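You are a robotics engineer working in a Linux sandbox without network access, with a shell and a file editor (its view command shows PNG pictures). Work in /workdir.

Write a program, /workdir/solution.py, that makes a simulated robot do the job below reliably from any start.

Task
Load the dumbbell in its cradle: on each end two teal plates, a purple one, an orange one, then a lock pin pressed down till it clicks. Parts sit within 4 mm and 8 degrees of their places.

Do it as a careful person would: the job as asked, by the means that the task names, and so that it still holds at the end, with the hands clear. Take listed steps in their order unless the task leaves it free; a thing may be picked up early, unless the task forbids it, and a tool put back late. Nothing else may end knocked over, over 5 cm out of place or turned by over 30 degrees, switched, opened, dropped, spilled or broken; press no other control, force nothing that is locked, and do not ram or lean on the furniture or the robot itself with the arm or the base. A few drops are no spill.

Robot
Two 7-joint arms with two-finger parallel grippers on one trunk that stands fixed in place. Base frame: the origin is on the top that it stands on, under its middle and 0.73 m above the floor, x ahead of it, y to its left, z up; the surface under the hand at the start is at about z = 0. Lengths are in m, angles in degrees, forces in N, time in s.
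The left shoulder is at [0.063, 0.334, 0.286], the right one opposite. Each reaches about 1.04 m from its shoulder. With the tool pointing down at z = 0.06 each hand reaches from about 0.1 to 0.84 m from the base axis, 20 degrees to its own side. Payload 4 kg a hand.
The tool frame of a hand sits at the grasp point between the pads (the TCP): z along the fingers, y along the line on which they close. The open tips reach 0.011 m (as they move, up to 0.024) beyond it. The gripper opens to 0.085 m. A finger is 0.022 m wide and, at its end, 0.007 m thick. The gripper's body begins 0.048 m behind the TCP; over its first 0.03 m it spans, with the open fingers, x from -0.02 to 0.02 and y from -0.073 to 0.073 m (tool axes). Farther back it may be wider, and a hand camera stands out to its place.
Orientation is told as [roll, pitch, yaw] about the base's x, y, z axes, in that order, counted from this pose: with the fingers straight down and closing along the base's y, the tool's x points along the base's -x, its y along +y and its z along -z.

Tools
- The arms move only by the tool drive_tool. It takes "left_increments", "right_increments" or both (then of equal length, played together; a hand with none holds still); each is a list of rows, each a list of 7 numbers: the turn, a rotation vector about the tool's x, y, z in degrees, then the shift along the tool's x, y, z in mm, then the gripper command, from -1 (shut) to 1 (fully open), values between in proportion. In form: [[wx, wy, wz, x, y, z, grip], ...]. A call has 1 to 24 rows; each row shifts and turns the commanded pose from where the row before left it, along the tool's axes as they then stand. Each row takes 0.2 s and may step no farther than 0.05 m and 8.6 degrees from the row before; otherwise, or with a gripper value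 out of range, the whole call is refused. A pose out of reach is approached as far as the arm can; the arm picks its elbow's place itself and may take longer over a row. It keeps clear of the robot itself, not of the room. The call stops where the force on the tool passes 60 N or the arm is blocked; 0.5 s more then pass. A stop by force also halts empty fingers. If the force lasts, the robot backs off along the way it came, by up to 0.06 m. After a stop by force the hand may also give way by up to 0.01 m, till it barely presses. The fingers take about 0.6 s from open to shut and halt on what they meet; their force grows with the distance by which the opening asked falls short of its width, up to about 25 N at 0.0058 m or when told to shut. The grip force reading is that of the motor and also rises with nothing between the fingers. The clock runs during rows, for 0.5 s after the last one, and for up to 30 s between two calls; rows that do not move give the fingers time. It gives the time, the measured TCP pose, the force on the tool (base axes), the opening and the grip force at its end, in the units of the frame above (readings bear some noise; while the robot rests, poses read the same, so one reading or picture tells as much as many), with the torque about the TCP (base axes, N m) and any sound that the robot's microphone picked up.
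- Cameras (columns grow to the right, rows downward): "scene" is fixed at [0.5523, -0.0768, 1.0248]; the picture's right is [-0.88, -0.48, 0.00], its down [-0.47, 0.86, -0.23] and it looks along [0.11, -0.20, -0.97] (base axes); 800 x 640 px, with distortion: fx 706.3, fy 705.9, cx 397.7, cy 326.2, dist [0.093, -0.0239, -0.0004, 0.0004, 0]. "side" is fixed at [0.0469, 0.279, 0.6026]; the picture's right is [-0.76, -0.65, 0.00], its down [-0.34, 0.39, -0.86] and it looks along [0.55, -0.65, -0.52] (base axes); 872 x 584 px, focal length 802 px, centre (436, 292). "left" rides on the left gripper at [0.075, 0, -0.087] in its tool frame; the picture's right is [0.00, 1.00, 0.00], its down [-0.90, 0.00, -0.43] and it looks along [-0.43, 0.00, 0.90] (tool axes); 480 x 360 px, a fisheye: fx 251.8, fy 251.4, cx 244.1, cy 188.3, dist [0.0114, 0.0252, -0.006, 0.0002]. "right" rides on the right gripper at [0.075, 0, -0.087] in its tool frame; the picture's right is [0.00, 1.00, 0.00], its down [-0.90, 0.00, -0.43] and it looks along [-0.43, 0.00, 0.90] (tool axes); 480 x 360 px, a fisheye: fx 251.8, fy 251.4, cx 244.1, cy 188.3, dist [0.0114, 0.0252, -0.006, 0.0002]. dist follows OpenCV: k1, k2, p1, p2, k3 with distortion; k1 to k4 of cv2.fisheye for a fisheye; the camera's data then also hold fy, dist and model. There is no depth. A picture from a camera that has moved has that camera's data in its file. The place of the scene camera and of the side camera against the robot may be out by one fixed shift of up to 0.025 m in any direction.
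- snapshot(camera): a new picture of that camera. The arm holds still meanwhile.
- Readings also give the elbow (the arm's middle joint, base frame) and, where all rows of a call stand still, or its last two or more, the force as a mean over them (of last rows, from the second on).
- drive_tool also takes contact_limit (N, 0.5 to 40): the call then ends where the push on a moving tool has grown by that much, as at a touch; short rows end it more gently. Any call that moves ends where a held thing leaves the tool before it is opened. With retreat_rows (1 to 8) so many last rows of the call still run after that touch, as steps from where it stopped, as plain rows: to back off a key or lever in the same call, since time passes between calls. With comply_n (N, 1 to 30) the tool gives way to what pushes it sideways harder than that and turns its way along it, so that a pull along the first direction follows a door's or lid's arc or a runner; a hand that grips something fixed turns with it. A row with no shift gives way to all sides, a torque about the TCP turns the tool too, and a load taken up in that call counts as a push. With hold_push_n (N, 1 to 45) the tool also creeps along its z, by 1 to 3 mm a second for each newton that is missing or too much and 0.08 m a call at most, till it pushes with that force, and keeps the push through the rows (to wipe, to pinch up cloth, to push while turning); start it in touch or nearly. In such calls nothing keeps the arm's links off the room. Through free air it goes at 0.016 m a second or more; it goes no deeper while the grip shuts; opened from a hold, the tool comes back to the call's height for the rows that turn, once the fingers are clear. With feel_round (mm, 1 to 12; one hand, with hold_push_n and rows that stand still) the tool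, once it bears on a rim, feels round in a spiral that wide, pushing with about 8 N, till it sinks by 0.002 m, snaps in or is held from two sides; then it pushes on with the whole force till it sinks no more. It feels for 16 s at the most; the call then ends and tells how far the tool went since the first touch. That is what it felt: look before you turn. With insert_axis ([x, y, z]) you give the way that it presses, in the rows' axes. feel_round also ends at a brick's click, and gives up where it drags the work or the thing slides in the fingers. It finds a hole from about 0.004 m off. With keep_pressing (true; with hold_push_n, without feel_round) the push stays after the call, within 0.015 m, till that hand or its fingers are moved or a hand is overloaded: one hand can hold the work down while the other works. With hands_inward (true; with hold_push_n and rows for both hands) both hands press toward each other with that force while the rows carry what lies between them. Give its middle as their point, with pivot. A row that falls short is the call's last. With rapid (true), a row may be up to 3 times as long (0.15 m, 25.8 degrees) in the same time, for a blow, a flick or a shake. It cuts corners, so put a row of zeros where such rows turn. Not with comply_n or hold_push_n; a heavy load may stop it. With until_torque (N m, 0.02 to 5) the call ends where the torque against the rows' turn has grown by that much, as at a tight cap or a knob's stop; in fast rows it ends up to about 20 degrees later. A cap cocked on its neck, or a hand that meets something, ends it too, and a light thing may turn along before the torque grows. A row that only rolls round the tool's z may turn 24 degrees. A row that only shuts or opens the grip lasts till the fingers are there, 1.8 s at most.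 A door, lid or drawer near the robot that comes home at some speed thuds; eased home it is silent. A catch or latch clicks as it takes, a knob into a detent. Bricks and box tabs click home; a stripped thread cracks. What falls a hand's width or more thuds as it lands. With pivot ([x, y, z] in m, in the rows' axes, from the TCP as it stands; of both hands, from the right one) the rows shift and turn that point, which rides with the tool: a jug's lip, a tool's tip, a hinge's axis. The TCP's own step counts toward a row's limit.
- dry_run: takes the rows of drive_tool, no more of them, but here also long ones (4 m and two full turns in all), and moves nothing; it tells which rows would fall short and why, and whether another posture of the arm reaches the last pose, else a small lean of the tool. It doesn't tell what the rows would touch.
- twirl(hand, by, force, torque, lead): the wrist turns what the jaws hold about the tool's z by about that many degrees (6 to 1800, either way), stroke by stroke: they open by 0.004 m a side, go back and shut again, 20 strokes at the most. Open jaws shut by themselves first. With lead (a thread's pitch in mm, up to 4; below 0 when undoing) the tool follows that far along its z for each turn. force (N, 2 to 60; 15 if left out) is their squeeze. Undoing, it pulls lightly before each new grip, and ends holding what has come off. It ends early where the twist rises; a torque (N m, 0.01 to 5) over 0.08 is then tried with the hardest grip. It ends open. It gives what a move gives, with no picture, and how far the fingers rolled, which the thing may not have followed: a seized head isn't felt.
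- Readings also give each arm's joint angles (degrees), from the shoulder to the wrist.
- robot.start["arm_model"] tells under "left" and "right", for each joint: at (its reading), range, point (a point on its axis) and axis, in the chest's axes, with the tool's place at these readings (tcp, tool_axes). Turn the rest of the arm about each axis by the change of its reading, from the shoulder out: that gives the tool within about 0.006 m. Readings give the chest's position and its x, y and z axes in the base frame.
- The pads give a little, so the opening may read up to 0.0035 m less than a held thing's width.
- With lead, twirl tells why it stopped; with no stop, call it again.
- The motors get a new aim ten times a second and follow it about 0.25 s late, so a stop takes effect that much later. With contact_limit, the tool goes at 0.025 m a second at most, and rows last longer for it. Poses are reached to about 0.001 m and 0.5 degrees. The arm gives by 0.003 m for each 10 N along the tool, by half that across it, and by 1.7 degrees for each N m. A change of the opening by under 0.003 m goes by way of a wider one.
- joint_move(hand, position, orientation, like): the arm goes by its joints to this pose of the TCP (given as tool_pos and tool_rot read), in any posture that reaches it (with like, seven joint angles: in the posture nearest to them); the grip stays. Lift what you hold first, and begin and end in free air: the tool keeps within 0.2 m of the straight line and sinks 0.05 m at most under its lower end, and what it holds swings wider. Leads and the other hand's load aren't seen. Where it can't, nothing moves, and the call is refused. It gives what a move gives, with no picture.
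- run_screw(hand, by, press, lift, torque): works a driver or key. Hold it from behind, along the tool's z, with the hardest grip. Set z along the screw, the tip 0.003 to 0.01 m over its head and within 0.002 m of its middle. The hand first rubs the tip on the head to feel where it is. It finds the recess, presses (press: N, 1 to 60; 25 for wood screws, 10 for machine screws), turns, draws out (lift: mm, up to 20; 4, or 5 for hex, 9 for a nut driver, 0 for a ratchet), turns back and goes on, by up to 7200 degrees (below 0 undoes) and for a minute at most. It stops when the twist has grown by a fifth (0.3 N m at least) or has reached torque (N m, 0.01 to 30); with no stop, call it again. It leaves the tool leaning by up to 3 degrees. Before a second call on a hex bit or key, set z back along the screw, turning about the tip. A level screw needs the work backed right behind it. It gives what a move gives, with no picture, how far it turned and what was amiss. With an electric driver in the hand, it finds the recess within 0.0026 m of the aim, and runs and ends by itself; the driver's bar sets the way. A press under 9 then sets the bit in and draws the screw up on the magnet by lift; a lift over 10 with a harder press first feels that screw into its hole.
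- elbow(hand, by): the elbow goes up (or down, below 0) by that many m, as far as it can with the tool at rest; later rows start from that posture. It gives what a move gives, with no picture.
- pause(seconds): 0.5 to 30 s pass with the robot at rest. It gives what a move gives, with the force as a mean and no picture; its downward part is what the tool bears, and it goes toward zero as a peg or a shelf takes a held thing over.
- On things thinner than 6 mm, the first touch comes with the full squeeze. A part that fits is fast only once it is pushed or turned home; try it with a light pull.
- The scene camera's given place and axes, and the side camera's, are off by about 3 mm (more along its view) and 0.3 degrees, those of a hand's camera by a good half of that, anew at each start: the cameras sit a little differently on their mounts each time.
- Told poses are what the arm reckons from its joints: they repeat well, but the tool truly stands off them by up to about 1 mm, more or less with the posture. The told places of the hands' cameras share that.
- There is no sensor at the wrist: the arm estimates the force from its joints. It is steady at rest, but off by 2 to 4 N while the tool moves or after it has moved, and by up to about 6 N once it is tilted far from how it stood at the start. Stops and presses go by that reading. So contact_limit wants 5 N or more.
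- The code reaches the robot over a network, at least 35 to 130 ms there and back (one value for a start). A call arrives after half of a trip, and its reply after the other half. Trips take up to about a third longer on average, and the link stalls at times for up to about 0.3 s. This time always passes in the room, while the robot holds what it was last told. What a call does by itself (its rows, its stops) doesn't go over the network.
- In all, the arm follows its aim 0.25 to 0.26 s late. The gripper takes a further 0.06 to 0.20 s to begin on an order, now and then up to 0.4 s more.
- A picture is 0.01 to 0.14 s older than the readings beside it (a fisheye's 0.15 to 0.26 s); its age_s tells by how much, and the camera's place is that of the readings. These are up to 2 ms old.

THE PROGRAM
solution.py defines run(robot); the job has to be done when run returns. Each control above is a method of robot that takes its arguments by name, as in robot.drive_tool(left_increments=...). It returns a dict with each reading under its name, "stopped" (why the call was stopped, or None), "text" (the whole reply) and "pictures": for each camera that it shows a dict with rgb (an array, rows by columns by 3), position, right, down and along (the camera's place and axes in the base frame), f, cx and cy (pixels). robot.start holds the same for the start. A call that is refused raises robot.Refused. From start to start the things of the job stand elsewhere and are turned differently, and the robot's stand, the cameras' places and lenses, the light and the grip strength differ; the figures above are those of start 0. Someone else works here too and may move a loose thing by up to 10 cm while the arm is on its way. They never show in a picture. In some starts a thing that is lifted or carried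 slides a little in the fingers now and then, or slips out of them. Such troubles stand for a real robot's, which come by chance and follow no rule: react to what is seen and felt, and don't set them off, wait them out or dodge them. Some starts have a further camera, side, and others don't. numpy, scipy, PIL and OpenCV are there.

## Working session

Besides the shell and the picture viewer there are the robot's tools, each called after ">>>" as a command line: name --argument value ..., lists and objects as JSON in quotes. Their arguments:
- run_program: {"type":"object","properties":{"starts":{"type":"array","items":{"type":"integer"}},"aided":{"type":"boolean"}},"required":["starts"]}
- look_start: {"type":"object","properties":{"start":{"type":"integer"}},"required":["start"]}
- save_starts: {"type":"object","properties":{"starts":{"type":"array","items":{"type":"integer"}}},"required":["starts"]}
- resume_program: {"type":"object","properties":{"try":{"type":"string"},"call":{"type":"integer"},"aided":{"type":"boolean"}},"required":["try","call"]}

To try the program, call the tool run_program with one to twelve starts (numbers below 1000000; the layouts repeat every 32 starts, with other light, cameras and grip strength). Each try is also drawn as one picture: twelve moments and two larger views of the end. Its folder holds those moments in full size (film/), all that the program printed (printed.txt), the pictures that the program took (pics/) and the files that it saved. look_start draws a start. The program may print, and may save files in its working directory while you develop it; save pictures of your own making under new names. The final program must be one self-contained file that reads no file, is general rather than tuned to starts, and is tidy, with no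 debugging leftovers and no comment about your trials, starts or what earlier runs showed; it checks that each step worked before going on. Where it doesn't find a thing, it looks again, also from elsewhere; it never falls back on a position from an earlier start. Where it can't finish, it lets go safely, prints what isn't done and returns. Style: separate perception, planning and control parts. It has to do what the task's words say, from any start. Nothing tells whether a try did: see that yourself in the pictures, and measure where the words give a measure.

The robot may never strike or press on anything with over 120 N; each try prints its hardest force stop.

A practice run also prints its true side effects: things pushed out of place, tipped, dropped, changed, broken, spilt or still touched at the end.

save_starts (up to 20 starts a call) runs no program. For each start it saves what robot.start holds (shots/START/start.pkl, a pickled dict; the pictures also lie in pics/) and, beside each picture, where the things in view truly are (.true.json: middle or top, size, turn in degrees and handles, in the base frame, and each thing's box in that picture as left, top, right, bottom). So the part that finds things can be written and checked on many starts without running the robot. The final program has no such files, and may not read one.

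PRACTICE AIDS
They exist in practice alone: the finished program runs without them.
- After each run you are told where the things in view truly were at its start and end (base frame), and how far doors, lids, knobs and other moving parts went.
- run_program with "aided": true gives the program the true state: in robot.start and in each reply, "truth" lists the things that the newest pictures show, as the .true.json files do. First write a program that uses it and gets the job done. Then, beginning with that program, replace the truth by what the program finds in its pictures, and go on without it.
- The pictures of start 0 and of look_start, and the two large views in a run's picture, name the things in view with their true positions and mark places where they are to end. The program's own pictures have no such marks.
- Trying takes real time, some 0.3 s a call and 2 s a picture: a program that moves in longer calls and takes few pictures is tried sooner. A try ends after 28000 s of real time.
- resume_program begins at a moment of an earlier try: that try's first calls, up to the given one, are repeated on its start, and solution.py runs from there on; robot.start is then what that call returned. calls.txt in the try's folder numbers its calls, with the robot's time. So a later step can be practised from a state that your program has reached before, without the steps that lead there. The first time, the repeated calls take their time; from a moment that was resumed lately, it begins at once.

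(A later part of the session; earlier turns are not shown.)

View /workdir/v/a.png

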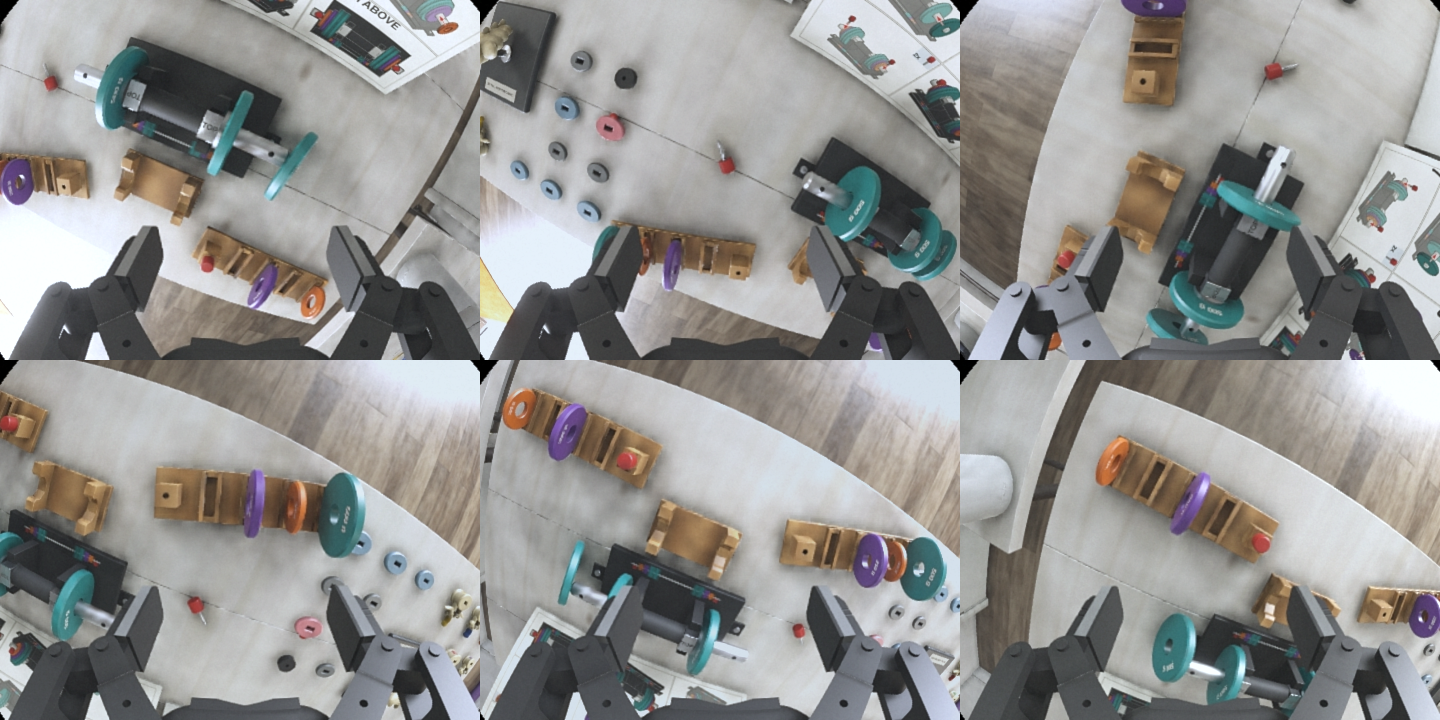

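```bash
cd /workdir; ls; wc -l src/*.py
```

```text
dev
pics
runs
shots
solution.py
src
start0
v
    12 src/00_head.py
   250 src/10_geometry.py
   144 src/20_shapes.py
   273 src/30_pictures.py
   169 src/40_search.py
   274 src/45_scene.py
    85 src/47_dumbbell.py
    91 src/50_reach.py
   184 src/52_grasps.py
   203 src/54_planner.py
   184 src/56_agenda.py
   102 src/60_arm.py
   193 src/70_skills.py
    99 src/80_job.py
  2263 total
```

```bash
cd /workdir; cat src/00_head.py src/10_geometry.py src/20_shapes.py
```

```text
"""Loads the adjustable dumbbell: the bar into its cradle, four plates on each end, two lock pins."""

import dataclasses
import functools
import itertools
from collections import namedtuple

import cv2
import numpy as np
from scipy import linalg, ndimage
from scipy.spatial import ConvexHull
from scipy.spatial.transform import Rotation
# ======================================================================================
# Geometry: poses are 4 x 4 matrices, shapes are lists of convex solids
# ======================================================================================

MM = 0.001
X, Y, Z = np.eye(3)


def unit(v):
    v = np.asarray(v, float)
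    return v / (np.linalg.norm(v, axis=-1, keepdims=True) + 1e-12)


def turn(axis, degrees):
    return Rotation.from_rotvec(unit(axis) * np.radians(degrees)).as_matrix()


def pose(position=(0, 0, 0), axes=None):
    result = np.eye(4)
    result[:3, 3] = position
    if axes is not None:
        result[:3, :3] = axes
    return result


def inverse(frame):
    return pose(-frame[:3, :3].T @ frame[:3, 3], frame[:3, :3].T)


def apply(frame, points):
    return np.asarray(points, float) @ frame[:3, :3].T + frame[:3, 3]


def shifted(frame, offset):
    return pose(frame[:3, 3] + offset, frame[:3, :3])


def turned(frame, axis, degrees, pivot=None):
    """The frame after a turn about an axis through the pivot (its own origin if none)."""
    pivot = frame[:3, 3] if pivot is None else np.asarray(pivot)
    rotation = turn(axis, degrees)
    return pose(pivot + rotation @ (frame[:3, 3] - pivot), rotation @ frame[:3, :3])


def twist_pose(twist):
    """A pose from a shift (m) and a rotation vector (rad)."""
    return pose(twist[:3], Rotation.from_rotvec(twist[3:]).as_matrix())


def pose_twist(frame):
    return np.r_[frame[:3, 3], Rotation.from_matrix(frame[:3, :3]).as_rotvec()]


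def separation(a, b):
    """Distance (m) and angle (degrees) between two poses."""
    twist = pose_twist(inverse(a) @ b)
    return np.linalg.norm(twist[:3]), np.degrees(np.linalg.norm(twist[3:]))


def angle_between(a, b):
    return np.degrees(np.arccos(np.clip((unit(a) * unit(b)).sum(-1), -1, 1)))


def axes_from(z, y):
    """Right-handed axes with this z, and y as near as can be to the given one."""
    z = unit(z)
    y = unit(y - (y @ z) * z)
    return np.column_stack([np.cross(y, z), y, z])


def axes_along(x):
    """Right-handed axes with this x, and z as near to upright as can be."""
    x = unit(x)
    y = unit(np.cross(Z if abs(x[2]) < 0.99 else Y, x))
    return np.column_stack([x, y, np.cross(x, y)])


def heading(degrees):
    return turn(Z, degrees)[:, 0]


def bearing(direction):
    return np.degrees(np.arctan2(direction[1], direction[0]))


def wrapped(degrees, period=360.0):
    return (degrees + period / 2) % period - period / 2


class Solid:
    """A convex body of one material."""

    def __init__(self, corners, material=None):
        self.corners = np.asarray(corners, float)
        self.material = material
        hull = ConvexHull(self.corners)
        planes, face = np.unique(hull.equations.round(7), axis=0, return_inverse=True)
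        face = face.ravel()
        self.normals, self.offsets = planes[:, :3], -planes[:, 3]
        own, slot = np.indices(hull.neighbors.shape).reshape(2, -1)
        other = hull.neighbors[own, slot]
        keep = (own < other) & (face[own] != face[other])
        own, slot, other = own[keep], slot[keep], other[keep]
        self.edge_faces = np.column_stack([face[own], face[other]])
        self.edge_from = self.corners[hull.simplices[own, (slot + 1) % 3]]
        self.edge_to = self.corners[hull.simplices[own, (slot + 2) % 3]]
        self.triangles = self.corners[hull.simplices]
        self.centre = self.corners.mean(0)
        self.radius = np.linalg.norm(self.corners - self.centre, axis=1).max()

    def distance(self, points):
        """A lower bound of the distance to each point; negative inside."""
        return (points @ self.normals.T - self.offsets).max(-1)

    def entry(self, origin, rays):
        """How far each unit ray runs till it meets the solid; infinite where it misses."""
        result = np.full(len(rays), np.inf)
        towards = self.centre - origin
        near = towards @ towards - (rays @ towards) ** 2 < self.radius ** 2
        if near.any():
            slope = rays[near] @ self.normals.T
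            slope[np.abs(slope) < 1e-12] = 1e-12
            reach = (self.offsets - self.normals @ origin) / slope
            enter = np.where(slope < 0, reach, -np.inf).max(1)
            leave = np.where(slope > 0, reach, np.inf).min(1)
            result[near] = np.where((enter < leave) & (enter > 0), enter, np.inf)
        return result

    def _along_edges(self, chosen, spacing):
        start, step = self.edge_from[chosen], self.edge_to[chosen] - self.edge_from[chosen]
        length = np.linalg.norm(step, axis=1)
        ends = np.cumsum(length)
        places = np.arange(spacing / 2, ends[-1] if len(ends) else 0, spacing)
        index = np.searchsorted(ends, places)
        share = 1 - (ends[index] - places) / length[index]
        return start[index] + share[:, None] * step[index], unit(step[index])

    def outline(self, eye, spacing):
        """Points of the outline as seen from the eye, and the outward direction at each."""
        facing = self.normals @ eye > self.offsets
        points, tangents = self._along_edges(np.not_equal(*facing[self.edge_faces.T]), spacing)
        outward = unit(np.cross(tangents, points - eye))
        return points, outward * np.sign(((points - self.centre) * outward).sum(1))[:, None]

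    def skin(self, spacing):
        """Points that cover the surface."""
        points = [self.corners, self._along_edges(slice(None), spacing)[0]]
        for a, b, c in self.triangles:
            count = int(max(np.linalg.norm(b - a), np.linalg.norm(c - a)) / spacing) + 1
            u, v = np.mgrid[1:count, 1:count].reshape(2, -1, 1) / count
            points.append((a + u * (b - a) + v * (c - a))[(u + v < 1)[:, 0]])
        points = np.vstack(points)
        _, first = np.unique(np.floor(points / spacing), axis=0, return_index=True)
        return points[first]


def box(xs, ys, zs, material=None):
    """A box from its ranges in mm."""
    return Solid(np.array(list(itertools.product(xs, ys, zs))) * MM, material)


def prism(xs, section, material=None):
    """A convex (y, z) section drawn out along x; in mm."""
    return Solid(np.array([(x, y, z) for x in xs for y, z in section]) * MM, material)


def lathe(profile, material=None, sides=40):
    """A convex (x, radius) profile turned about the x axis; in mm."""
    angles = np.arange(sides) * 2 * np.pi / sides
    return Solid(np.array([(x, r * np.cos(a), r * np.sin(a))
                           for x, r in profile for a in angles]) * MM, material)


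class Spot:
    """The round mouth of a hole in a solid's surface; in mm."""

    def __init__(self, centre, normal, radius, material):
        self.centre, self.normal = np.array(centre, float) * MM, unit(normal)
        self.radius, self.material = radius * MM, material

    def outline(self, eye, spacing):
        if unit(eye - self.centre) @ self.normal < 0.45:
            return np.empty((0, 3)), np.empty((0, 3))
        count = max(12, int(2 * np.pi * self.radius / spacing))
        angles = np.arange(count) * 2 * np.pi / count
        _, u, v = axes_along(self.normal).T
        outward = np.outer(np.cos(angles), u) + np.outer(np.sin(angles), v)
        points = self.centre + self.radius * outward
        across = unit(np.cross(np.cross(self.normal, outward), points - eye))
        return points, across * np.sign((across * outward).sum(1))[:, None]


class Shape:
    """Solids and the spots on them, in a frame of their own."""

    def __init__(self, solids, spots=(), spacing=4 * MM):
        self.solids, self.spots, self.spacing = solids, spots, spacing
        corners = np.vstack([solid.corners for solid in solids])
        self.low, self.high = corners.min(0), corners.max(0)

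    def skin(self):
        return np.vstack([solid.skin(self.spacing) for solid in self.solids])


class Thing:
    """A shape at a pose in the base frame."""

    def __init__(self, kind, shape, frame):
        self.kind, self.shape, self.frame = kind, shape, frame

    @property
    def position(self):
        return self.frame[:3, 3]

    @property
    def axis(self):
        return self.frame[:3, 0]

    def at(self, frame):
        return Thing(self.kind, self.shape, frame)

    @property
    def skin(self):
        return apply(self.frame, self.shape.skin)

    @property
    def bounds(self):
        """The lowest and the highest corner of a box round it, along the base's axes."""
        middle = apply(self.frame, (self.shape.low + self.shape.high) / 2)
        half = np.abs(self.frame[:3, :3]) @ (self.shape.high - self.shape.low) / 2
        return middle - half, middle + half

    def distances(self, points, enough):
        """The distances (negative inside) of those points that may be nearer than `enough`."""
        local = apply(inverse(self.frame), points)
        local = local[((local > self.shape.low - enough) & (local < self.shape.high + enough)).all(1)]
        if not len(local):
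            return np.empty(0)
        return np.min([solid.distance(local) for solid in self.shape.solids], axis=0)

    def clearance(self, points, enough):
        return self.distances(points, enough).min(initial=enough)

    def cast(self, eye, rays):
        """For each ray, how far it runs to this thing and the material that it meets."""
        origin, local = apply(inverse(self.frame), eye), rays @ self.frame[:3, :3]
        depths = np.array([solid.entry(origin, local) for solid in self.shape.solids])
        materials = np.array([solid.material or "" for solid in self.shape.solids])
        return depths.min(0), materials[depths.argmin(0)]
# ======================================================================================
# The shapes of the kit and of the gripper (sizes in mm, named lengths in m)
# ======================================================================================

ENDS = {-1: "near", 1: "far"}
LOADING_ORDER = ("teal", "teal", "purple", "orange")
PLATE_RADIUS = {"teal": 44.3 * MM, "purple": 34.6 * MM, "orange": 27.6 * MM}
PLATE_THICKNESS = {"teal": 11.5 * MM, "purple": 9.9 * MM, "orange": 8.2 * MM}
PLATE_SAG = 1 * MM                              # a plate's middle under the axis of its sleeve
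SEAT_HEIGHT = 59 * MM                           # the bar's axis over the bench, in the cradle
COLLAR_FACE, PIN_HOLE, BAR_END = 54 * MM, 105.5 * MM, 123 * MM      # from the bar's middle
SLEEVE_RADIUS, HANDLE_RADIUS, COLLAR_RADIUS, BAR_BLOCK = 10 * MM, 13 * MM, 20 * MM, 28 * MM
PIN_HEAD, PIN_SHAFT, PIN_RADIUS = 16 * MM, 26 * MM, 9 * MM
PIN_RISES = (0, 5 * MM, 17 * MM)                # a pin that is home, on its catch, on the rim of a loose plate
RACK_FLOOR, RACK_BLOCK = 10 * MM, 24 * MM
RACK_SLOTS = (-90, -45, 0, 45)
RACK_HOLE = np.array([90, 0, 38]) * MM


def plate_place(index):
    """How far from the bar's middle the middle of this plate belongs."""
    thicknesses = [PLATE_THICKNESS[colour] for colour in LOADING_ORDER[:index + 1]]
    return COLLAR_FACE + sum(thicknesses) - thicknesses[-1] / 2


def pin_mouth(end):
    """Where a pin enters this end of the bar, in the bar's frame."""
    return np.array([end * PIN_HOLE, 0, SLEEVE_RADIUS])


def mirrored(values, side):
    return [side * value for value in values]


def plate_shape(colour):
    radius, half, bevel = PLATE_RADIUS[colour] / MM, PLATE_THICKNESS[colour] / MM / 2, 2
    return Shape([lathe([(-half, radius - bevel), (bevel - half, radius),
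                         (half - bevel, radius), (half, radius - bevel)], colour)])


def bar_shape():
    """x runs along the bar; z points out of the faces marked TOP."""
    key = [(-14, 14), (14, 14), (14, -6), (6, -14), (-6, -14), (-14, -6)]
    solids, spots = [lathe([(-32, 13), (32, 13)], "black", 24)], []
    for side in (-1, 1):
        solids += [prism(mirrored((32, 50), side), key, "steel"),
                   lathe([(side * 50, 20), (side * COLLAR_FACE / MM, 20)], "steel", 32),
                   lathe([(side * 54, 10), (side * 120, 10), (side * 122.5, 7.5)], "steel", 24)]
        spots += [Spot((side * PIN_HOLE / MM, 0, up * 9.8), up * Z, 2.9, "hole") for up in (-1, 1)]
    return Shape(solids, spots)


def pin_shape():
    """The origin is the middle of the head; x points to the tip."""
    half, tip = PIN_HEAD / MM / 2, (PIN_HEAD / 2 + PIN_SHAFT) / MM
    return Shape([lathe([(-half, 7.4), (1.4 - half, 8.9), (half, 8.9)], "red", 24),
                  lathe([(half, 2.3), (tip - 2.5, 2.3), (tip, 1.2)], "steel", 12)])


def notched_post(xs, half_width, floor, seat, top, material):
    """Two cheeks and a sill round the notch that takes one of the bar's blocks."""
    solids = [box(xs, (-half_width, half_width), (floor, seat - 14), material)]
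    for side in (-1, 1):
        cheek = [(6.5, seat - 14), (15.5, seat - 5), (half_width, seat - 5), (half_width, seat - 14)]
        horn = [(15.5, seat - 5), (15.5, top - 3), (18, top), (half_width, top), (half_width, seat - 5)]
        solids += [prism(xs, [(side * y, z) for y, z in part], material) for part in (cheek, horn)]
    return solids


def cradle_shape():
    solids = [box((-99, 99), (-54, 54), (0, 12), "black")]
    for side in (-1, 1):
        solids.append(box(mirrored((99, 121), side), (-11.5, 11.5), (0, 4), "black"))
        solids += notched_post(mirrored((34, 48), side), 30, 12, SEAT_HEIGHT / MM, 62, "black")
    return Shape(solids)


def rest_shape():
    solids = [box((-55, 55), (-30, 30), (3, 10), "wood")]
    for side in (-1, 1):
        solids += notched_post(mirrored((34, 48), side), 29, 10, 32, 37, "wood")
    return Shape(solids)


def rack_shape():
    """x points to the block that holds a pin."""
    solids = [box((-110, 110), (-30, 30), (3, 10), "wood"), box((78, 102), (-12, 12), (10, 38), "wood")]
    for slot in RACK_SLOTS:
        solids += [box((slot + side * 6.5, slot + side * 11), (-27, 27), (10, 19), "wood") for side in (-1, 1)]
    return Shape(solids, [Spot(RACK_HOLE / MM, Z, 3.2, "hole")])


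SHAPES = {"bar": bar_shape(), "pin": pin_shape(), "cradle": cradle_shape(), "rest": rest_shape(),
          "rack": rack_shape(), **{colour: plate_shape(colour) for colour in PLATE_RADIUS}}
BENCH = Thing("bench", Shape([box((-2000, 2000), (-2000, 2000), (-400, 0))]), pose())


def make(kind, frame):
    return Thing(kind, SHAPES[kind], frame)


def name_of(thing):
    return f"{thing.kind} plate" if thing.kind in PLATE_RADIUS else thing.kind


def finger_reach(gap):
    """How far the finger tips stand beyond the TCP at this opening."""
    return np.sqrt(0.0575 ** 2 - (gap / 2 - 0.0055) ** 2) - 0.033


@functools.lru_cache(maxsize=None)
def gripper_shape(gap_mm):
    """The fingers, their links and the gripper's body in the tool frame."""
    h, tip = gap_mm / 2, finger_reach(gap_mm * MM) / MM
    crank = (62 - 5 * (1 - gap_mm / 85) ** 2, -89.5 + 24 * (1 - gap_mm / 85))

    def link(width, side, *joints):
        angles = np.arange(8) * np.pi / 4
        return prism((-width, width), [(side * (y + 6.5 * np.cos(a)), z + 6.5 * np.sin(a))
                                       for y, z in joints for a in angles])

    solids = []
    for side in (-1, 1):
        solids += [box((-11, 11), mirrored((h, h + 7.5), side), (tip - 38, tip), "black"),
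                   prism((-7.5, 7.5), [(side * (h + y), tip + z) for y, z in
                                       ((7, -1), (13, -4), (14.5, -40), (7, -40))]),
                   link(13.5, side, (h + 7.7, tip - 44.5), (h + 25.7, tip - 51)),
                   link(19.5, side, (h + 7.7, tip - 51), (13.2, -77.5)),
                   link(13.5, side, (h + 25.7, tip - 51), crank)]
    body = [box((-20, 20), (-24, 24), (-70, -50)), box((-19, 19), (-43, 43), (-140, -64)),
            box((-30, 30), (-38, 38), (-145, -66))]
    return Shape(solids + body)


def wrist_shape():
    """The camera, its bracket and the wrist in the tool frame."""
    housing = [(x, y, z) for y in (-23, 23) for x, z in ((54, -95), (96, -75), (112, -108), (70, -128))]
    angles = np.arange(16) * np.pi / 8
    wrist = [(48 * np.cos(a), 48 * np.sin(a), z) for a in angles for z in (-125, -360)]
    bracket = box((30, 80), (-12, 12), (-150, -110))
    return Shape([Solid(np.array(housing) * MM), Solid(np.array(wrist) * MM), bracket], spacing=10 * MM)


WRIST = wrist_shape()
```

```bash
cd /workdir; cat src/30_pictures.py src/40_search.py
```

```text
# ======================================================================================
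# Perception, part 1: pictures, colours and fitting shapes to their outlines
# ======================================================================================

# Material: hue angle in the chroma plane, its tolerance (degrees) and the typical chroma.
HUES = {"teal": (180, 34, 0.11), "purple": (-67, 30, 0.12), "red": (2, 13, 0.25),
        "orange": (28, 11, 0.24), "wood": (46, 16, 0.11), "warm": (35, 22, 0.18)}
MIXTURES = {"plate": ("teal", "purple", "orange"), "rack": ("wood", "plate")}


class Camera:
    """The correction to a camera's told place, shared by all its pictures."""

    def __init__(self):
        self.correction = np.eye(4)


class View:
    """One picture, the lens it was taken with and the things known to stand in its way."""

    def __init__(self, picture, camera, blockers=()):
        self.camera, self.blockers = camera, list(blockers)
        axes = np.column_stack([picture["right"], picture["down"], picture["along"]])
        self.told = pose(picture["position"], Rotation.from_matrix(axes).as_matrix())
        self.focal = np.array([picture["f"], picture.get("fy", picture["f"])])
        self.centre = np.array([picture["cx"], picture["cy"]])
        self.fisheye = picture.get("model") == "fisheye"
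        self.distortion = np.asarray(picture.get("dist", np.zeros(5)), float)
        self.rgb = self._balanced(np.asarray(picture["rgb"], np.float32))
        self._maps = {}

    @staticmethod
    def _balanced(rgb):
        """The picture scaled so that the bench top is a neutral 1."""
        pixels = rgb[::3, ::3].reshape(-1, 3)
        value = pixels.max(1)
        pale = (value - pixels.min(1) < 0.25 * value) & (value > np.percentile(value, 55)) & (value < 250)
        return rgb / (np.median(pixels[pale], axis=0) if pale.sum() > 100 else np.float32(190))

    @property
    def frame(self):
        return self.told @ self.camera.correction

    @property
    def eye(self):
        return self.frame[:3, 3]

    def _lens(self, local):
        x, y, z = np.moveaxis(local, -1, 0)
        k = self.distortion
        if self.fisheye:
            radius = np.hypot(x, y) + 1e-12
            angle = np.minimum(np.arctan2(radius, z), 1.6)
            gain = angle * np.polyval([*k[3::-1], 1], angle ** 2) / radius
            a, b = x * gain, y * gain
        else:
            z = np.maximum(z, 0.5 * np.hypot(x, y) + 1e-6)
            a, b = x / z, y / z
            r2 = a * a + b * b
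            gain = np.polyval([k[4], k[1], k[0], 1], r2)
            a, b = (a * gain + 2 * k[2] * a * b + k[3] * (r2 + 2 * a * a),
                    b * gain + 2 * k[3] * a * b + k[2] * (r2 + 2 * b * b))
        return np.stack([a, b], -1) * self.focal + self.centre

    def project(self, points):
        return self._lens(apply(inverse(self.frame), points))

    def rays(self, pixels):
        """Unit directions, in the base frame, of what these pixels show."""
        pixels = np.asarray(pixels, float)
        flat = (pixels - self.centre) / self.focal
        for _ in range(8):
            radius = np.linalg.norm(flat, axis=-1, keepdims=True) + 1e-12
            if self.fisheye:
                local = np.concatenate([flat * np.sin(radius) / radius, np.cos(radius)], -1)
            else:
                local = np.concatenate([flat, np.ones_like(radius)], -1)
            flat = flat + (pixels - self._lens(local)) / self.focal
        return unit(local) @ self.frame[:3, :3].T

    def on_level(self, pixels, height):
        rays = self.rays(pixels)
        return self.eye + rays * (height - self.eye[2]) / np.minimum(rays[..., 2:], -1e-3)

    def covers(self, pixels, margin=4):
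        size = np.array(self.rgb.shape[1::-1])
        inside = ((pixels > margin) & (pixels < size - 1 - margin)).all(-1)
        if self.fisheye:
            inside &= np.linalg.norm(pixels - self.centre, axis=-1) < 1.05 * self.focal[0]
        return inside

    def sees(self, points, things):
        """Whether each point lies in the picture with none of the things in front of it."""
        depth = np.linalg.norm(points - self.eye, axis=1)
        rays = unit(points - self.eye)
        seen = self.covers(self.project(points))
        for thing in things:
            seen &= thing.cast(self.eye, rays)[0] > depth - 1.5 * MM
        return seen

    def map(self, material):
        """How much each pixel looks like the material, from 0 to 1."""
        if material in MIXTURES:
            return np.max([self.map(part) for part in MIXTURES[material]], axis=0)
        if material not in self._maps:
            red, green, blue = np.moveaxis(cv2.GaussianBlur(self.rgb, (0, 0), 0.6), -1, 0)
            total = red + green + blue + 0.05
            a, b = (red - green) / total, (green - blue) / total
            chroma = np.hypot(a, b)
            if material in HUES:
                hue, tolerance, typical = HUES[material]
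                off = wrapped(np.degrees(np.arctan2(b, a)) - hue) / tolerance
                floor = 0.45 if material == "orange" else 0.2
                score = np.clip((chroma / typical - floor) / (0.9 - floor), 0, 1) * np.exp(-off ** 4)
            elif material == "light":
                score = np.log(total)
            elif material == "edge":
                slope = np.hypot(*np.gradient(cv2.GaussianBlur(total / 3, (0, 0), 0.8)))
                score = cv2.GaussianBlur(np.clip((slope - 0.008) / 0.04, 0, 1), (0, 0), 1.0)
            else:
                neutral = np.clip((0.09 - chroma) / 0.04, 0, 1)
                level = (0.6 - total / 3) / 0.3 if material == "black" else (total / 3 - 0.4) / 0.3
                score = np.clip(level, 0, 1) * neutral
            self._maps[material] = score.astype(np.float32)
        return self._maps[material]

    @staticmethod
    def sample(image, pixels):
        """The image, interpolated at a 2-D or 1-D array of pixels."""
        grid = pixels.astype(np.float32).reshape(len(pixels), -1, 2)
        values = cv2.remap(image, grid, None, cv2.INTER_LINEAR, borderMode=cv2.BORDER_REPLICATE)
        return values.reshape(pixels.shape[:-1] + image.shape[2:])


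class Outline:
    """The stretches of a thing's outline that a view should show, and where it does show them.

    Reach and errors are in pixels; in a close view, in as many as span a millimetre.
    """

    STEP = 0.5

    def __init__(self, thing, view, others, reach):
        self.thing, self.view = thing, view
        self.zoom = max(1.0, MM * view.focal[0] / np.linalg.norm(thing.position - view.eye))
        self._predict(others)
        self.trust = np.select([self.materials == "steel", self.materials == "hole"], [0.4, 2.0], 1.0)
        self.found = np.zeros(len(self.local), bool)
        self.targets = self.pixels.copy()
        for material in set(self.materials):
            self._search(np.flatnonzero(self.materials == material), material, round(reach * self.zoom))

    def _predict(self, others):
        thing, view = self.thing, self.view
        eye = apply(inverse(thing.frame), view.eye)
        pixel = np.linalg.norm(eye) / view.focal[0]
        local, outward, materials, on_spot = [], [], [], []
        for part in (*thing.shape.solids, *thing.shape.spots):
            if part.material:
                points, directions = part.outline(eye, 3 * pixel)
                local.append(points)
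                outward.append(directions)
                materials += [part.material] * len(points)
                on_spot += [isinstance(part, Spot)] * len(points)
        local, outward = np.vstack(local), np.vstack(outward) @ thing.frame[:3, :3].T
        materials, on_spot = np.array(materials, str), np.array(on_spot, bool)
        points = apply(thing.frame, local)
        others = [other for other in (*others, *view.blockers) if other is not thing]
        things = [thing, *others]
        beside = points + 2.5 * pixel * outward
        keep = view.sees(points + 0.3 * pixel * outward, [thing])
        keep &= view.sees(beside, others) & view.sees(points - 1.5 * pixel * outward, others)
        casts = [other.cast(view.eye, unit(beside - view.eye)) for other in things]
        depths, behind = np.array([c[0] for c in casts]), np.array([c[1] for c in casts])
        nearest = behind[depths.argmin(0), np.arange(len(points))]
        keep &= on_spot | np.isinf(depths.min(0)) | ((nearest != materials) & (nearest != ""))
        # Its highlights are like wood, so orange needs its narrow range of hues only in front of wood.
        materials = np.where((materials == "orange") & ~np.isin(nearest, ("wood", "red")), "warm", materials)
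        self.local, self.materials = local[keep], materials[keep]
        points, outward = points[keep], outward[keep]
        self.pixels = view.project(points)
        along = view.project(points + 1e-4 * np.cross(outward, unit(points - view.eye))) - self.pixels
        normals = unit(np.column_stack([along[:, 1], -along[:, 0]]))
        side = ((view.project(points + 1e-4 * outward) - self.pixels) * normals).sum(1)
        self.normals = normals * np.sign(side)[:, None]

    def _search(self, chosen, material, reach):
        """Looks along each normal for the step from the material to what lies behind it."""
        offsets = np.arange(-reach - 3, reach + 3.01, self.STEP)
        lines = self.pixels[chosen, None] + offsets[:, None] * self.normals[chosen, None]
        colour = View.sample(self.view.rgb, lines)
        kernel = np.array([1, 1, 1, 1, 0, -1, -1, -1, -1]) / 4
        contrast = ndimage.correlate1d(colour, kernel, axis=1, mode="nearest")
        if material == "steel":
            score = np.minimum(np.abs(contrast).mean(-1) / 0.25, 1.5)
        elif material == "hole":
            score = np.minimum(-contrast.mean(-1) / 0.3, 1.5)
        else:
            likeness = View.sample(self.view.map(material), lines)
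            score = ndimage.correlate1d(likeness, kernel, axis=1, mode="nearest")
            score = score * (0.75 + np.minimum(np.abs(contrast).mean(-1), 0.25))
        rated = np.where(np.abs(offsets) <= reach, score * np.exp(-0.4 * (offsets / reach) ** 2), -1)
        rows, best = np.arange(len(chosen)), rated.argmax(1)
        peak = (score[rows, best] >= score[rows, best - 1]) & (score[rows, best] >= score[rows, best + 1])
        self.found[chosen] = (score[rows, best] > 0.25) & (peak | (np.abs(offsets[best]) < reach - 1))
        window = best[:, None] + np.arange(-3, 4)
        slope = colour[rows[:, None], window - 1] - colour[rows[:, None], window + 1]
        weight = np.maximum((slope * contrast[rows, best][:, None]).sum(-1), 0) ** 2 + 1e-12
        offset = (weight * offsets[window]).sum(1) / weight.sum(1)
        self.targets[chosen] += offset[:, None] * self.normals[chosen]

    def errors(self):
        """How far outside the predicted outline each edge was found."""
        points = apply(self.thing.frame, self.local)
        return ((self.targets - self.view.project(points)) * self.normals).sum(1) / self.zoom

    def gradients(self):
        """How the outline moves with a twist of the thing, and with one of the camera."""
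        points = apply(self.thing.frame, self.local)
        pixels = self.view.project(points)
        pull = np.column_stack([((self.view.project(points + 1e-5 * axis) - pixels) * self.normals).sum(1)
                                for axis in np.eye(3)]) / 1e-5 / self.zoom
        own, seen = pull @ self.thing.frame[:3, :3], pull @ self.view.frame[:3, :3]
        in_camera = apply(inverse(self.view.frame), points)
        return (np.hstack([own, np.cross(self.local, own)]),
                -np.hstack([seen, np.cross(in_camera, seen)]))


def leeway(shift, angle, axes=np.eye(3)):
    """How far a pose may be off along and about the axes (mm, degrees), as a stiffness matrix."""
    deviations = np.maximum(np.r_[np.ones(3) * shift * MM, np.ones(3) * np.radians(angle)], 1e-7)
    both = np.kron(np.eye(2), axes)
    return both @ np.diag(deviations ** -2) @ both.T


def fit(things, views, leeways, others=(), reaches=(8, 5, 3, 2), camera_leeway=None):
    """Moves the things (and, if asked, the views' camera) till their outlines match the views."""
    camera = views[0].camera
    anchors, camera_anchor = [thing.frame.copy() for thing in things], camera.correction.copy()
    own_axes = [np.kron(np.eye(2), anchor[:3, :3]) for anchor in anchors]
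    stiffness = linalg.block_diag(*(axes.T @ allowed @ axes for axes, allowed in zip(own_axes, leeways)),
                                  leeway(0, 0) if camera_leeway is None else camera_leeway)
    for index, thing in enumerate(things):
        if thing.kind == "pin" or thing.kind in PLATE_RADIUS:       # its spin does not show
            stiffness[6 * index + 3, 6 * index + 3] += 1e14
    for reach in reaches:
        outlines = [(index, Outline(thing, view, (*things, *others), reach))
                    for index, thing in enumerate(things) for view in views]
        outlines = [(index, outline) for index, outline in outlines if outline.found.any()]
        for scale in (reach, reach / 2.5, max(reach / 5, 0.5)):
            drift = np.concatenate([*(pose_twist(inverse(a) @ t.frame) for a, t in zip(anchors, things)),
                                    pose_twist(inverse(camera_anchor) @ camera.correction)])
            normal, right = stiffness.copy(), -stiffness @ drift
            for index, outline in outlines:
                errors = outline.errors()
                weights = outline.found * outline.trust / (1 + (errors / scale) ** 2) ** 2
                jacobian = np.hstack(outline.gradients())
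                slots = np.r_[6 * index:6 * index + 6, len(right) - 6:len(right)]
                normal[np.ix_(slots, slots)] += jacobian.T @ (jacobian * weights[:, None])
                right[slots] += jacobian.T @ (weights * errors)
            step = np.linalg.solve(normal, right).reshape(-1, 6)
            for thing, twist in zip(things, step):
                thing.frame = thing.frame @ twist_pose(twist)
            if camera_leeway is not None:
                camera.correction = camera.correction @ twist_pose(step[-1])


def agreement(thing, views, others=()):
    """The share of the thing's outline that the views show in its place, and that outline's length."""
    outlines = [Outline(thing, view, others, 3) for view in views]
    length = sum(outline.trust.sum() for outline in outlines)
    shown = sum(outline.trust[outline.found & (np.abs(outline.errors()) < 1.3)].sum() for outline in outlines)
    return shown / max(length, 1), length
# ======================================================================================
# Perception, part 2: searching the views for a thing that may be anywhere on the bench
# ======================================================================================

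def ring(radius, count, x=0.0):
    angles = np.arange(count) * 2 * np.pi / count
    return np.column_stack([np.full(count, x), radius * np.cos(angles), radius * np.sin(angles)])


def lattice(xs, ys, zs):
    return np.array(list(itertools.product(xs, ys, zs)), float) * MM


def border(half_x, half_y, z):
    return np.vstack([lattice(np.linspace(-half_x, half_x, 9), (-half_y, half_y), [z]),
                      lattice((-half_x, half_x), np.array([-0.5, 0.5]) * half_y, [z]).repeat(2, 0)])


def plate_pattern(colour):
    radius = PLATE_RADIUS[colour]
    return [(colour, np.vstack([ring(radius - 3 * MM, 16), ring(0.6 * radius, 6)]), 1.0),
            (colour, ring(radius + 6 * MM, 12), -0.4)]


SLEEVE_XS = (-116, -98, -80, -62, 62, 80, 98, 116)

# For each kind: points of its own frame, the material that they show, and whether it speaks
# for the thing (weight above 0) or against it. The first entry is the thing's main colour.
PATTERNS = {
    **{colour: plate_pattern(colour) for colour in PLATE_RADIUS},
    "pin": [("red", np.vstack([ring(6.5 * MM, 5, 6 * MM), ring(6.5 * MM, 5, -6 * MM)]), 0.8),
            ("red", ring(16 * MM, 8), -0.4), ("edge", lattice((20, 25, 30), [0], [0]), 0.2)],
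    "bar": [("black", lattice((-26, -13, 0, 13, 26), (-8, 0, 8), [0]), 0.55),
            ("steel", lattice((-41, 41), (-8, 0, 8), [0]), 0.3), ("black", lattice(SLEEVE_XS, (-4, 4), [0]), -0.7),
            ("edge", lattice(SLEEVE_XS, (-9.5, 9.5), [0]), 0.5), ("edge", lattice(SLEEVE_XS, (-19, 19), [0]), -0.2)],
    "cradle": [("black", np.vstack([border(93, 48, 12), lattice((-105, 105), (-7, 7), [4])]), 0.8),
               ("black", border(107, 62, 6), -0.7), ("edge", border(99, 54, 10), 0.4)],
    "rack": [("rack", border(104, 25, 10), 1.0), ("wood", border(117, 38, 8), -0.7),
             ("wood", lattice((82, 98), (-8, 8), [38]), 0.3), ("plate", lattice(RACK_SLOTS, [0], [55]), 0.3)],
    "rest": [("wood", border(50, 25, 12), 1.0), ("wood", border(64, 40, 8), -0.7)],
}


def attitudes(pitches, yaw_span, yaw_step):
    """Axes whose x points up or down by the pitches, at all yaws."""
    return np.array([turn(Z, yaw) @ turn(Y, pitch) for pitch in pitches
                     for yaw in np.arange(0, yaw_span, yaw_step if abs(pitch) < 90 else yaw_span)])


STANDING = np.array([1.0, 1.0, 0.0, 0.0, 0.0, 1.0])
LOOSE = np.ones(6)

# For each kind: the heights (mm) and attitudes to try, and which of its six freedoms it has.
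POSTURES = {
    **{colour: (np.arange(5, 70, 10), attitudes((0, -35, 35, 90), 180, 20), LOOSE) for colour in PLATE_RADIUS},
    "pin": (np.array([9, 20, 33, 46, 62, 78]), attitudes((0, -90, 90), 360, 20), LOOSE),
    "bar": (np.array([20, 32, 45, 60]), attitudes([0], 180, 6), LOOSE * [1, 1, 1, 0, 0.5, 0.5]),
    "cradle": (np.array([0]), attitudes([0], 180, 10), STANDING),
    "rack": (np.array([0]), attitudes([0], 360, 10), STANDING),
    "rest": (np.array([0]), attitudes([0], 180, 10), STANDING),
}


class Search:
    """Rates poses by the colours that the views show at the points of a kind's pattern."""

    SHRINK = 2

    def __init__(self, views, low, high):
        self.views, self.low, self.high = views, low, high
        self.random = np.random.default_rng(0)
        self.rays, self.depths, self.known = [], [], []
        for view in views:
            rows, columns = np.mgrid[:view.rgb.shape[0]:self.SHRINK, :view.rgb.shape[1]:self.SHRINK]
            pixels = np.stack([columns, rows], -1)
            self.rays.append(view.rays(pixels.reshape(-1, 2)))
            self.depths.append(np.where(view.covers(pixels), np.float32(9), np.float32(0)))
            for blocker in view.blockers:
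                self._cover(len(self.rays) - 1, blocker)

    def _cover(self, index, thing):
        eye, rays, depth = self.views[index].eye, self.rays[index], self.depths[index].reshape(-1)
        towards = apply(thing.frame, (thing.shape.low + thing.shape.high) / 2) - eye
        radius = np.linalg.norm(thing.shape.high - thing.shape.low) / 2
        near = towards @ towards - (rays @ towards) ** 2 < radius ** 2
        depth[near] = np.minimum(depth[near], thing.cast(eye, rays[near])[0])

    def add(self, thing):
        """From now on, what lies in or behind this thing counts as unseen."""
        self.known.append(thing)
        for index in range(len(self.views)):
            self._cover(index, thing)

    def evidence(self, material, points, cell=None):
        """For each row of points: their mean likeness to the material, and the share of them in sight."""
        shape, points = points.shape[:-1], points.reshape(-1, 3)
        source = slice(None)
        if cell:
            cells = np.rint(points / cell).astype(np.int64)
            _, first, source = np.unique(cells @ [1 << 24, 1 << 12, 1], return_index=True, return_inverse=True)
            points = cells[first] * cell
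        total, count = 0, 0
        for view, depth in zip(self.views, self.depths):
            pixels = view.project(points)
            column, row = np.rint(pixels / self.SHRINK).astype(int).T
            nearest = depth[row.clip(0, depth.shape[0] - 1), column.clip(0, depth.shape[1] - 1)]
            seen = (np.linalg.norm(points - view.eye, axis=-1) < nearest + 2 * MM) & view.covers(pixels)
            total = total + ndimage.map_coordinates(view.map(material), pixels.T[::-1], order=1) * seen
            count = count + seen
        total, count = (values[source].reshape(shape).sum(-1) for values in (total, count))
        return total / np.maximum(count, 1), count / (shape[-1] * len(self.views))

    def rate(self, kind, frames, cell=None):
        score, sight = 0, None
        for material, points, weight in PATTERNS[kind]:
            placed = points @ frames[:, :3, :3].transpose(0, 2, 1) + frames[:, None, :3, 3]
            likeness, share = self.evidence(material, placed, cell)
            score, sight = score + weight * likeness, share if sight is None else sight
        return score * np.minimum(sight / 0.25, 1)

    def _seeds(self, kind, most):
        """Places at which the views agree on the kind's main colour."""
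        xs, ys = (np.arange(low, high, 6 * MM) for low, high in zip(self.low, self.high))
        places = np.stack(np.meshgrid(xs, ys, POSTURES[kind][0] * MM), -1).reshape(-1, 3)
        for thing in self.known:
            if thing.kind == "rack" and POSTURES[kind][2] is STANDING:
                places = places[(np.abs(apply(inverse(thing.frame), places)) > thing.shape.high + 20 * MM).any(1)]
        around = np.vstack([np.eye(3), -np.eye(3)]) * (16 if kind in PLATE_RADIUS else 4) * MM
        likeness, _ = self.evidence(PATTERNS[kind][0][0], np.maximum(places, [-9, -9, 9 * MM])[:, None] + around,
                                    3 * MM)
        best = np.argsort(-likeness - 0.2 * self.random.random(len(places)) * (likeness > 0.3))[:most]
        return places[best[likeness[best] > 0.3]]

    def climb(self, kind, frames, shift=6 * MM, angle=np.radians(10)):
        """Each frame moved to a better rated one nearby, and their ratings."""
        count, tries = len(frames), 40
        for scale in (1, 1, 0.6, 0.6, 0.35, 0.2):
            twists = self.random.normal(size=(count, tries, 6)) * scale * POSTURES[kind][2]
            twists *= self.random.random((count, tries, 6)) < 0.6
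            twists[:, 0] = 0
            steps = np.tile(np.eye(4), (count, tries, 1, 1))
            steps[..., :3, :3] = Rotation.from_rotvec(twists[..., 3:].reshape(-1, 3) * angle).as_matrix(
                ).reshape(count, tries, 3, 3)
            steps[..., :3, 3] = twists[..., :3] * shift
            trials = frames[:, None] @ steps
            scores = self.rate(kind, trials.reshape(-1, 4, 4)).reshape(count, tries)
            frames = trials[np.arange(count), scores.argmax(1)]
        return frames, scores.max(1)

    def candidates(self, kind, count):
        """The best rated poses that differ from each other, best first, with their ratings."""
        axes = POSTURES[kind][1]
        seeds = self._seeds(kind, 60000 // len(axes))
        if not len(seeds):
            return []
        frames = np.tile(np.eye(4), (len(seeds), len(axes), 1, 1))
        frames[..., :3, :3], frames[..., :3, 3] = axes, seeds[:, None]
        frames = frames.reshape(-1, 4, 4)
        frames, _ = self._distinct(frames, self.rate(kind, frames, 3 * MM), 3 * count)
        return list(zip(*self._distinct(*self.climb(kind, frames), count)))

    @staticmethod
    def _distinct(frames, scores, count):
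        chosen, left = [], np.ones(len(frames), bool)
        while len(chosen) < count and left.any():
            best = np.flatnonzero(left)[scores[left].argmax()]
            chosen.append(best)
            left &= np.linalg.norm(frames[:, :3, 3] - frames[best, :3, 3], axis=1) > 16 * MM
        return frames[chosen], scores[chosen]
```

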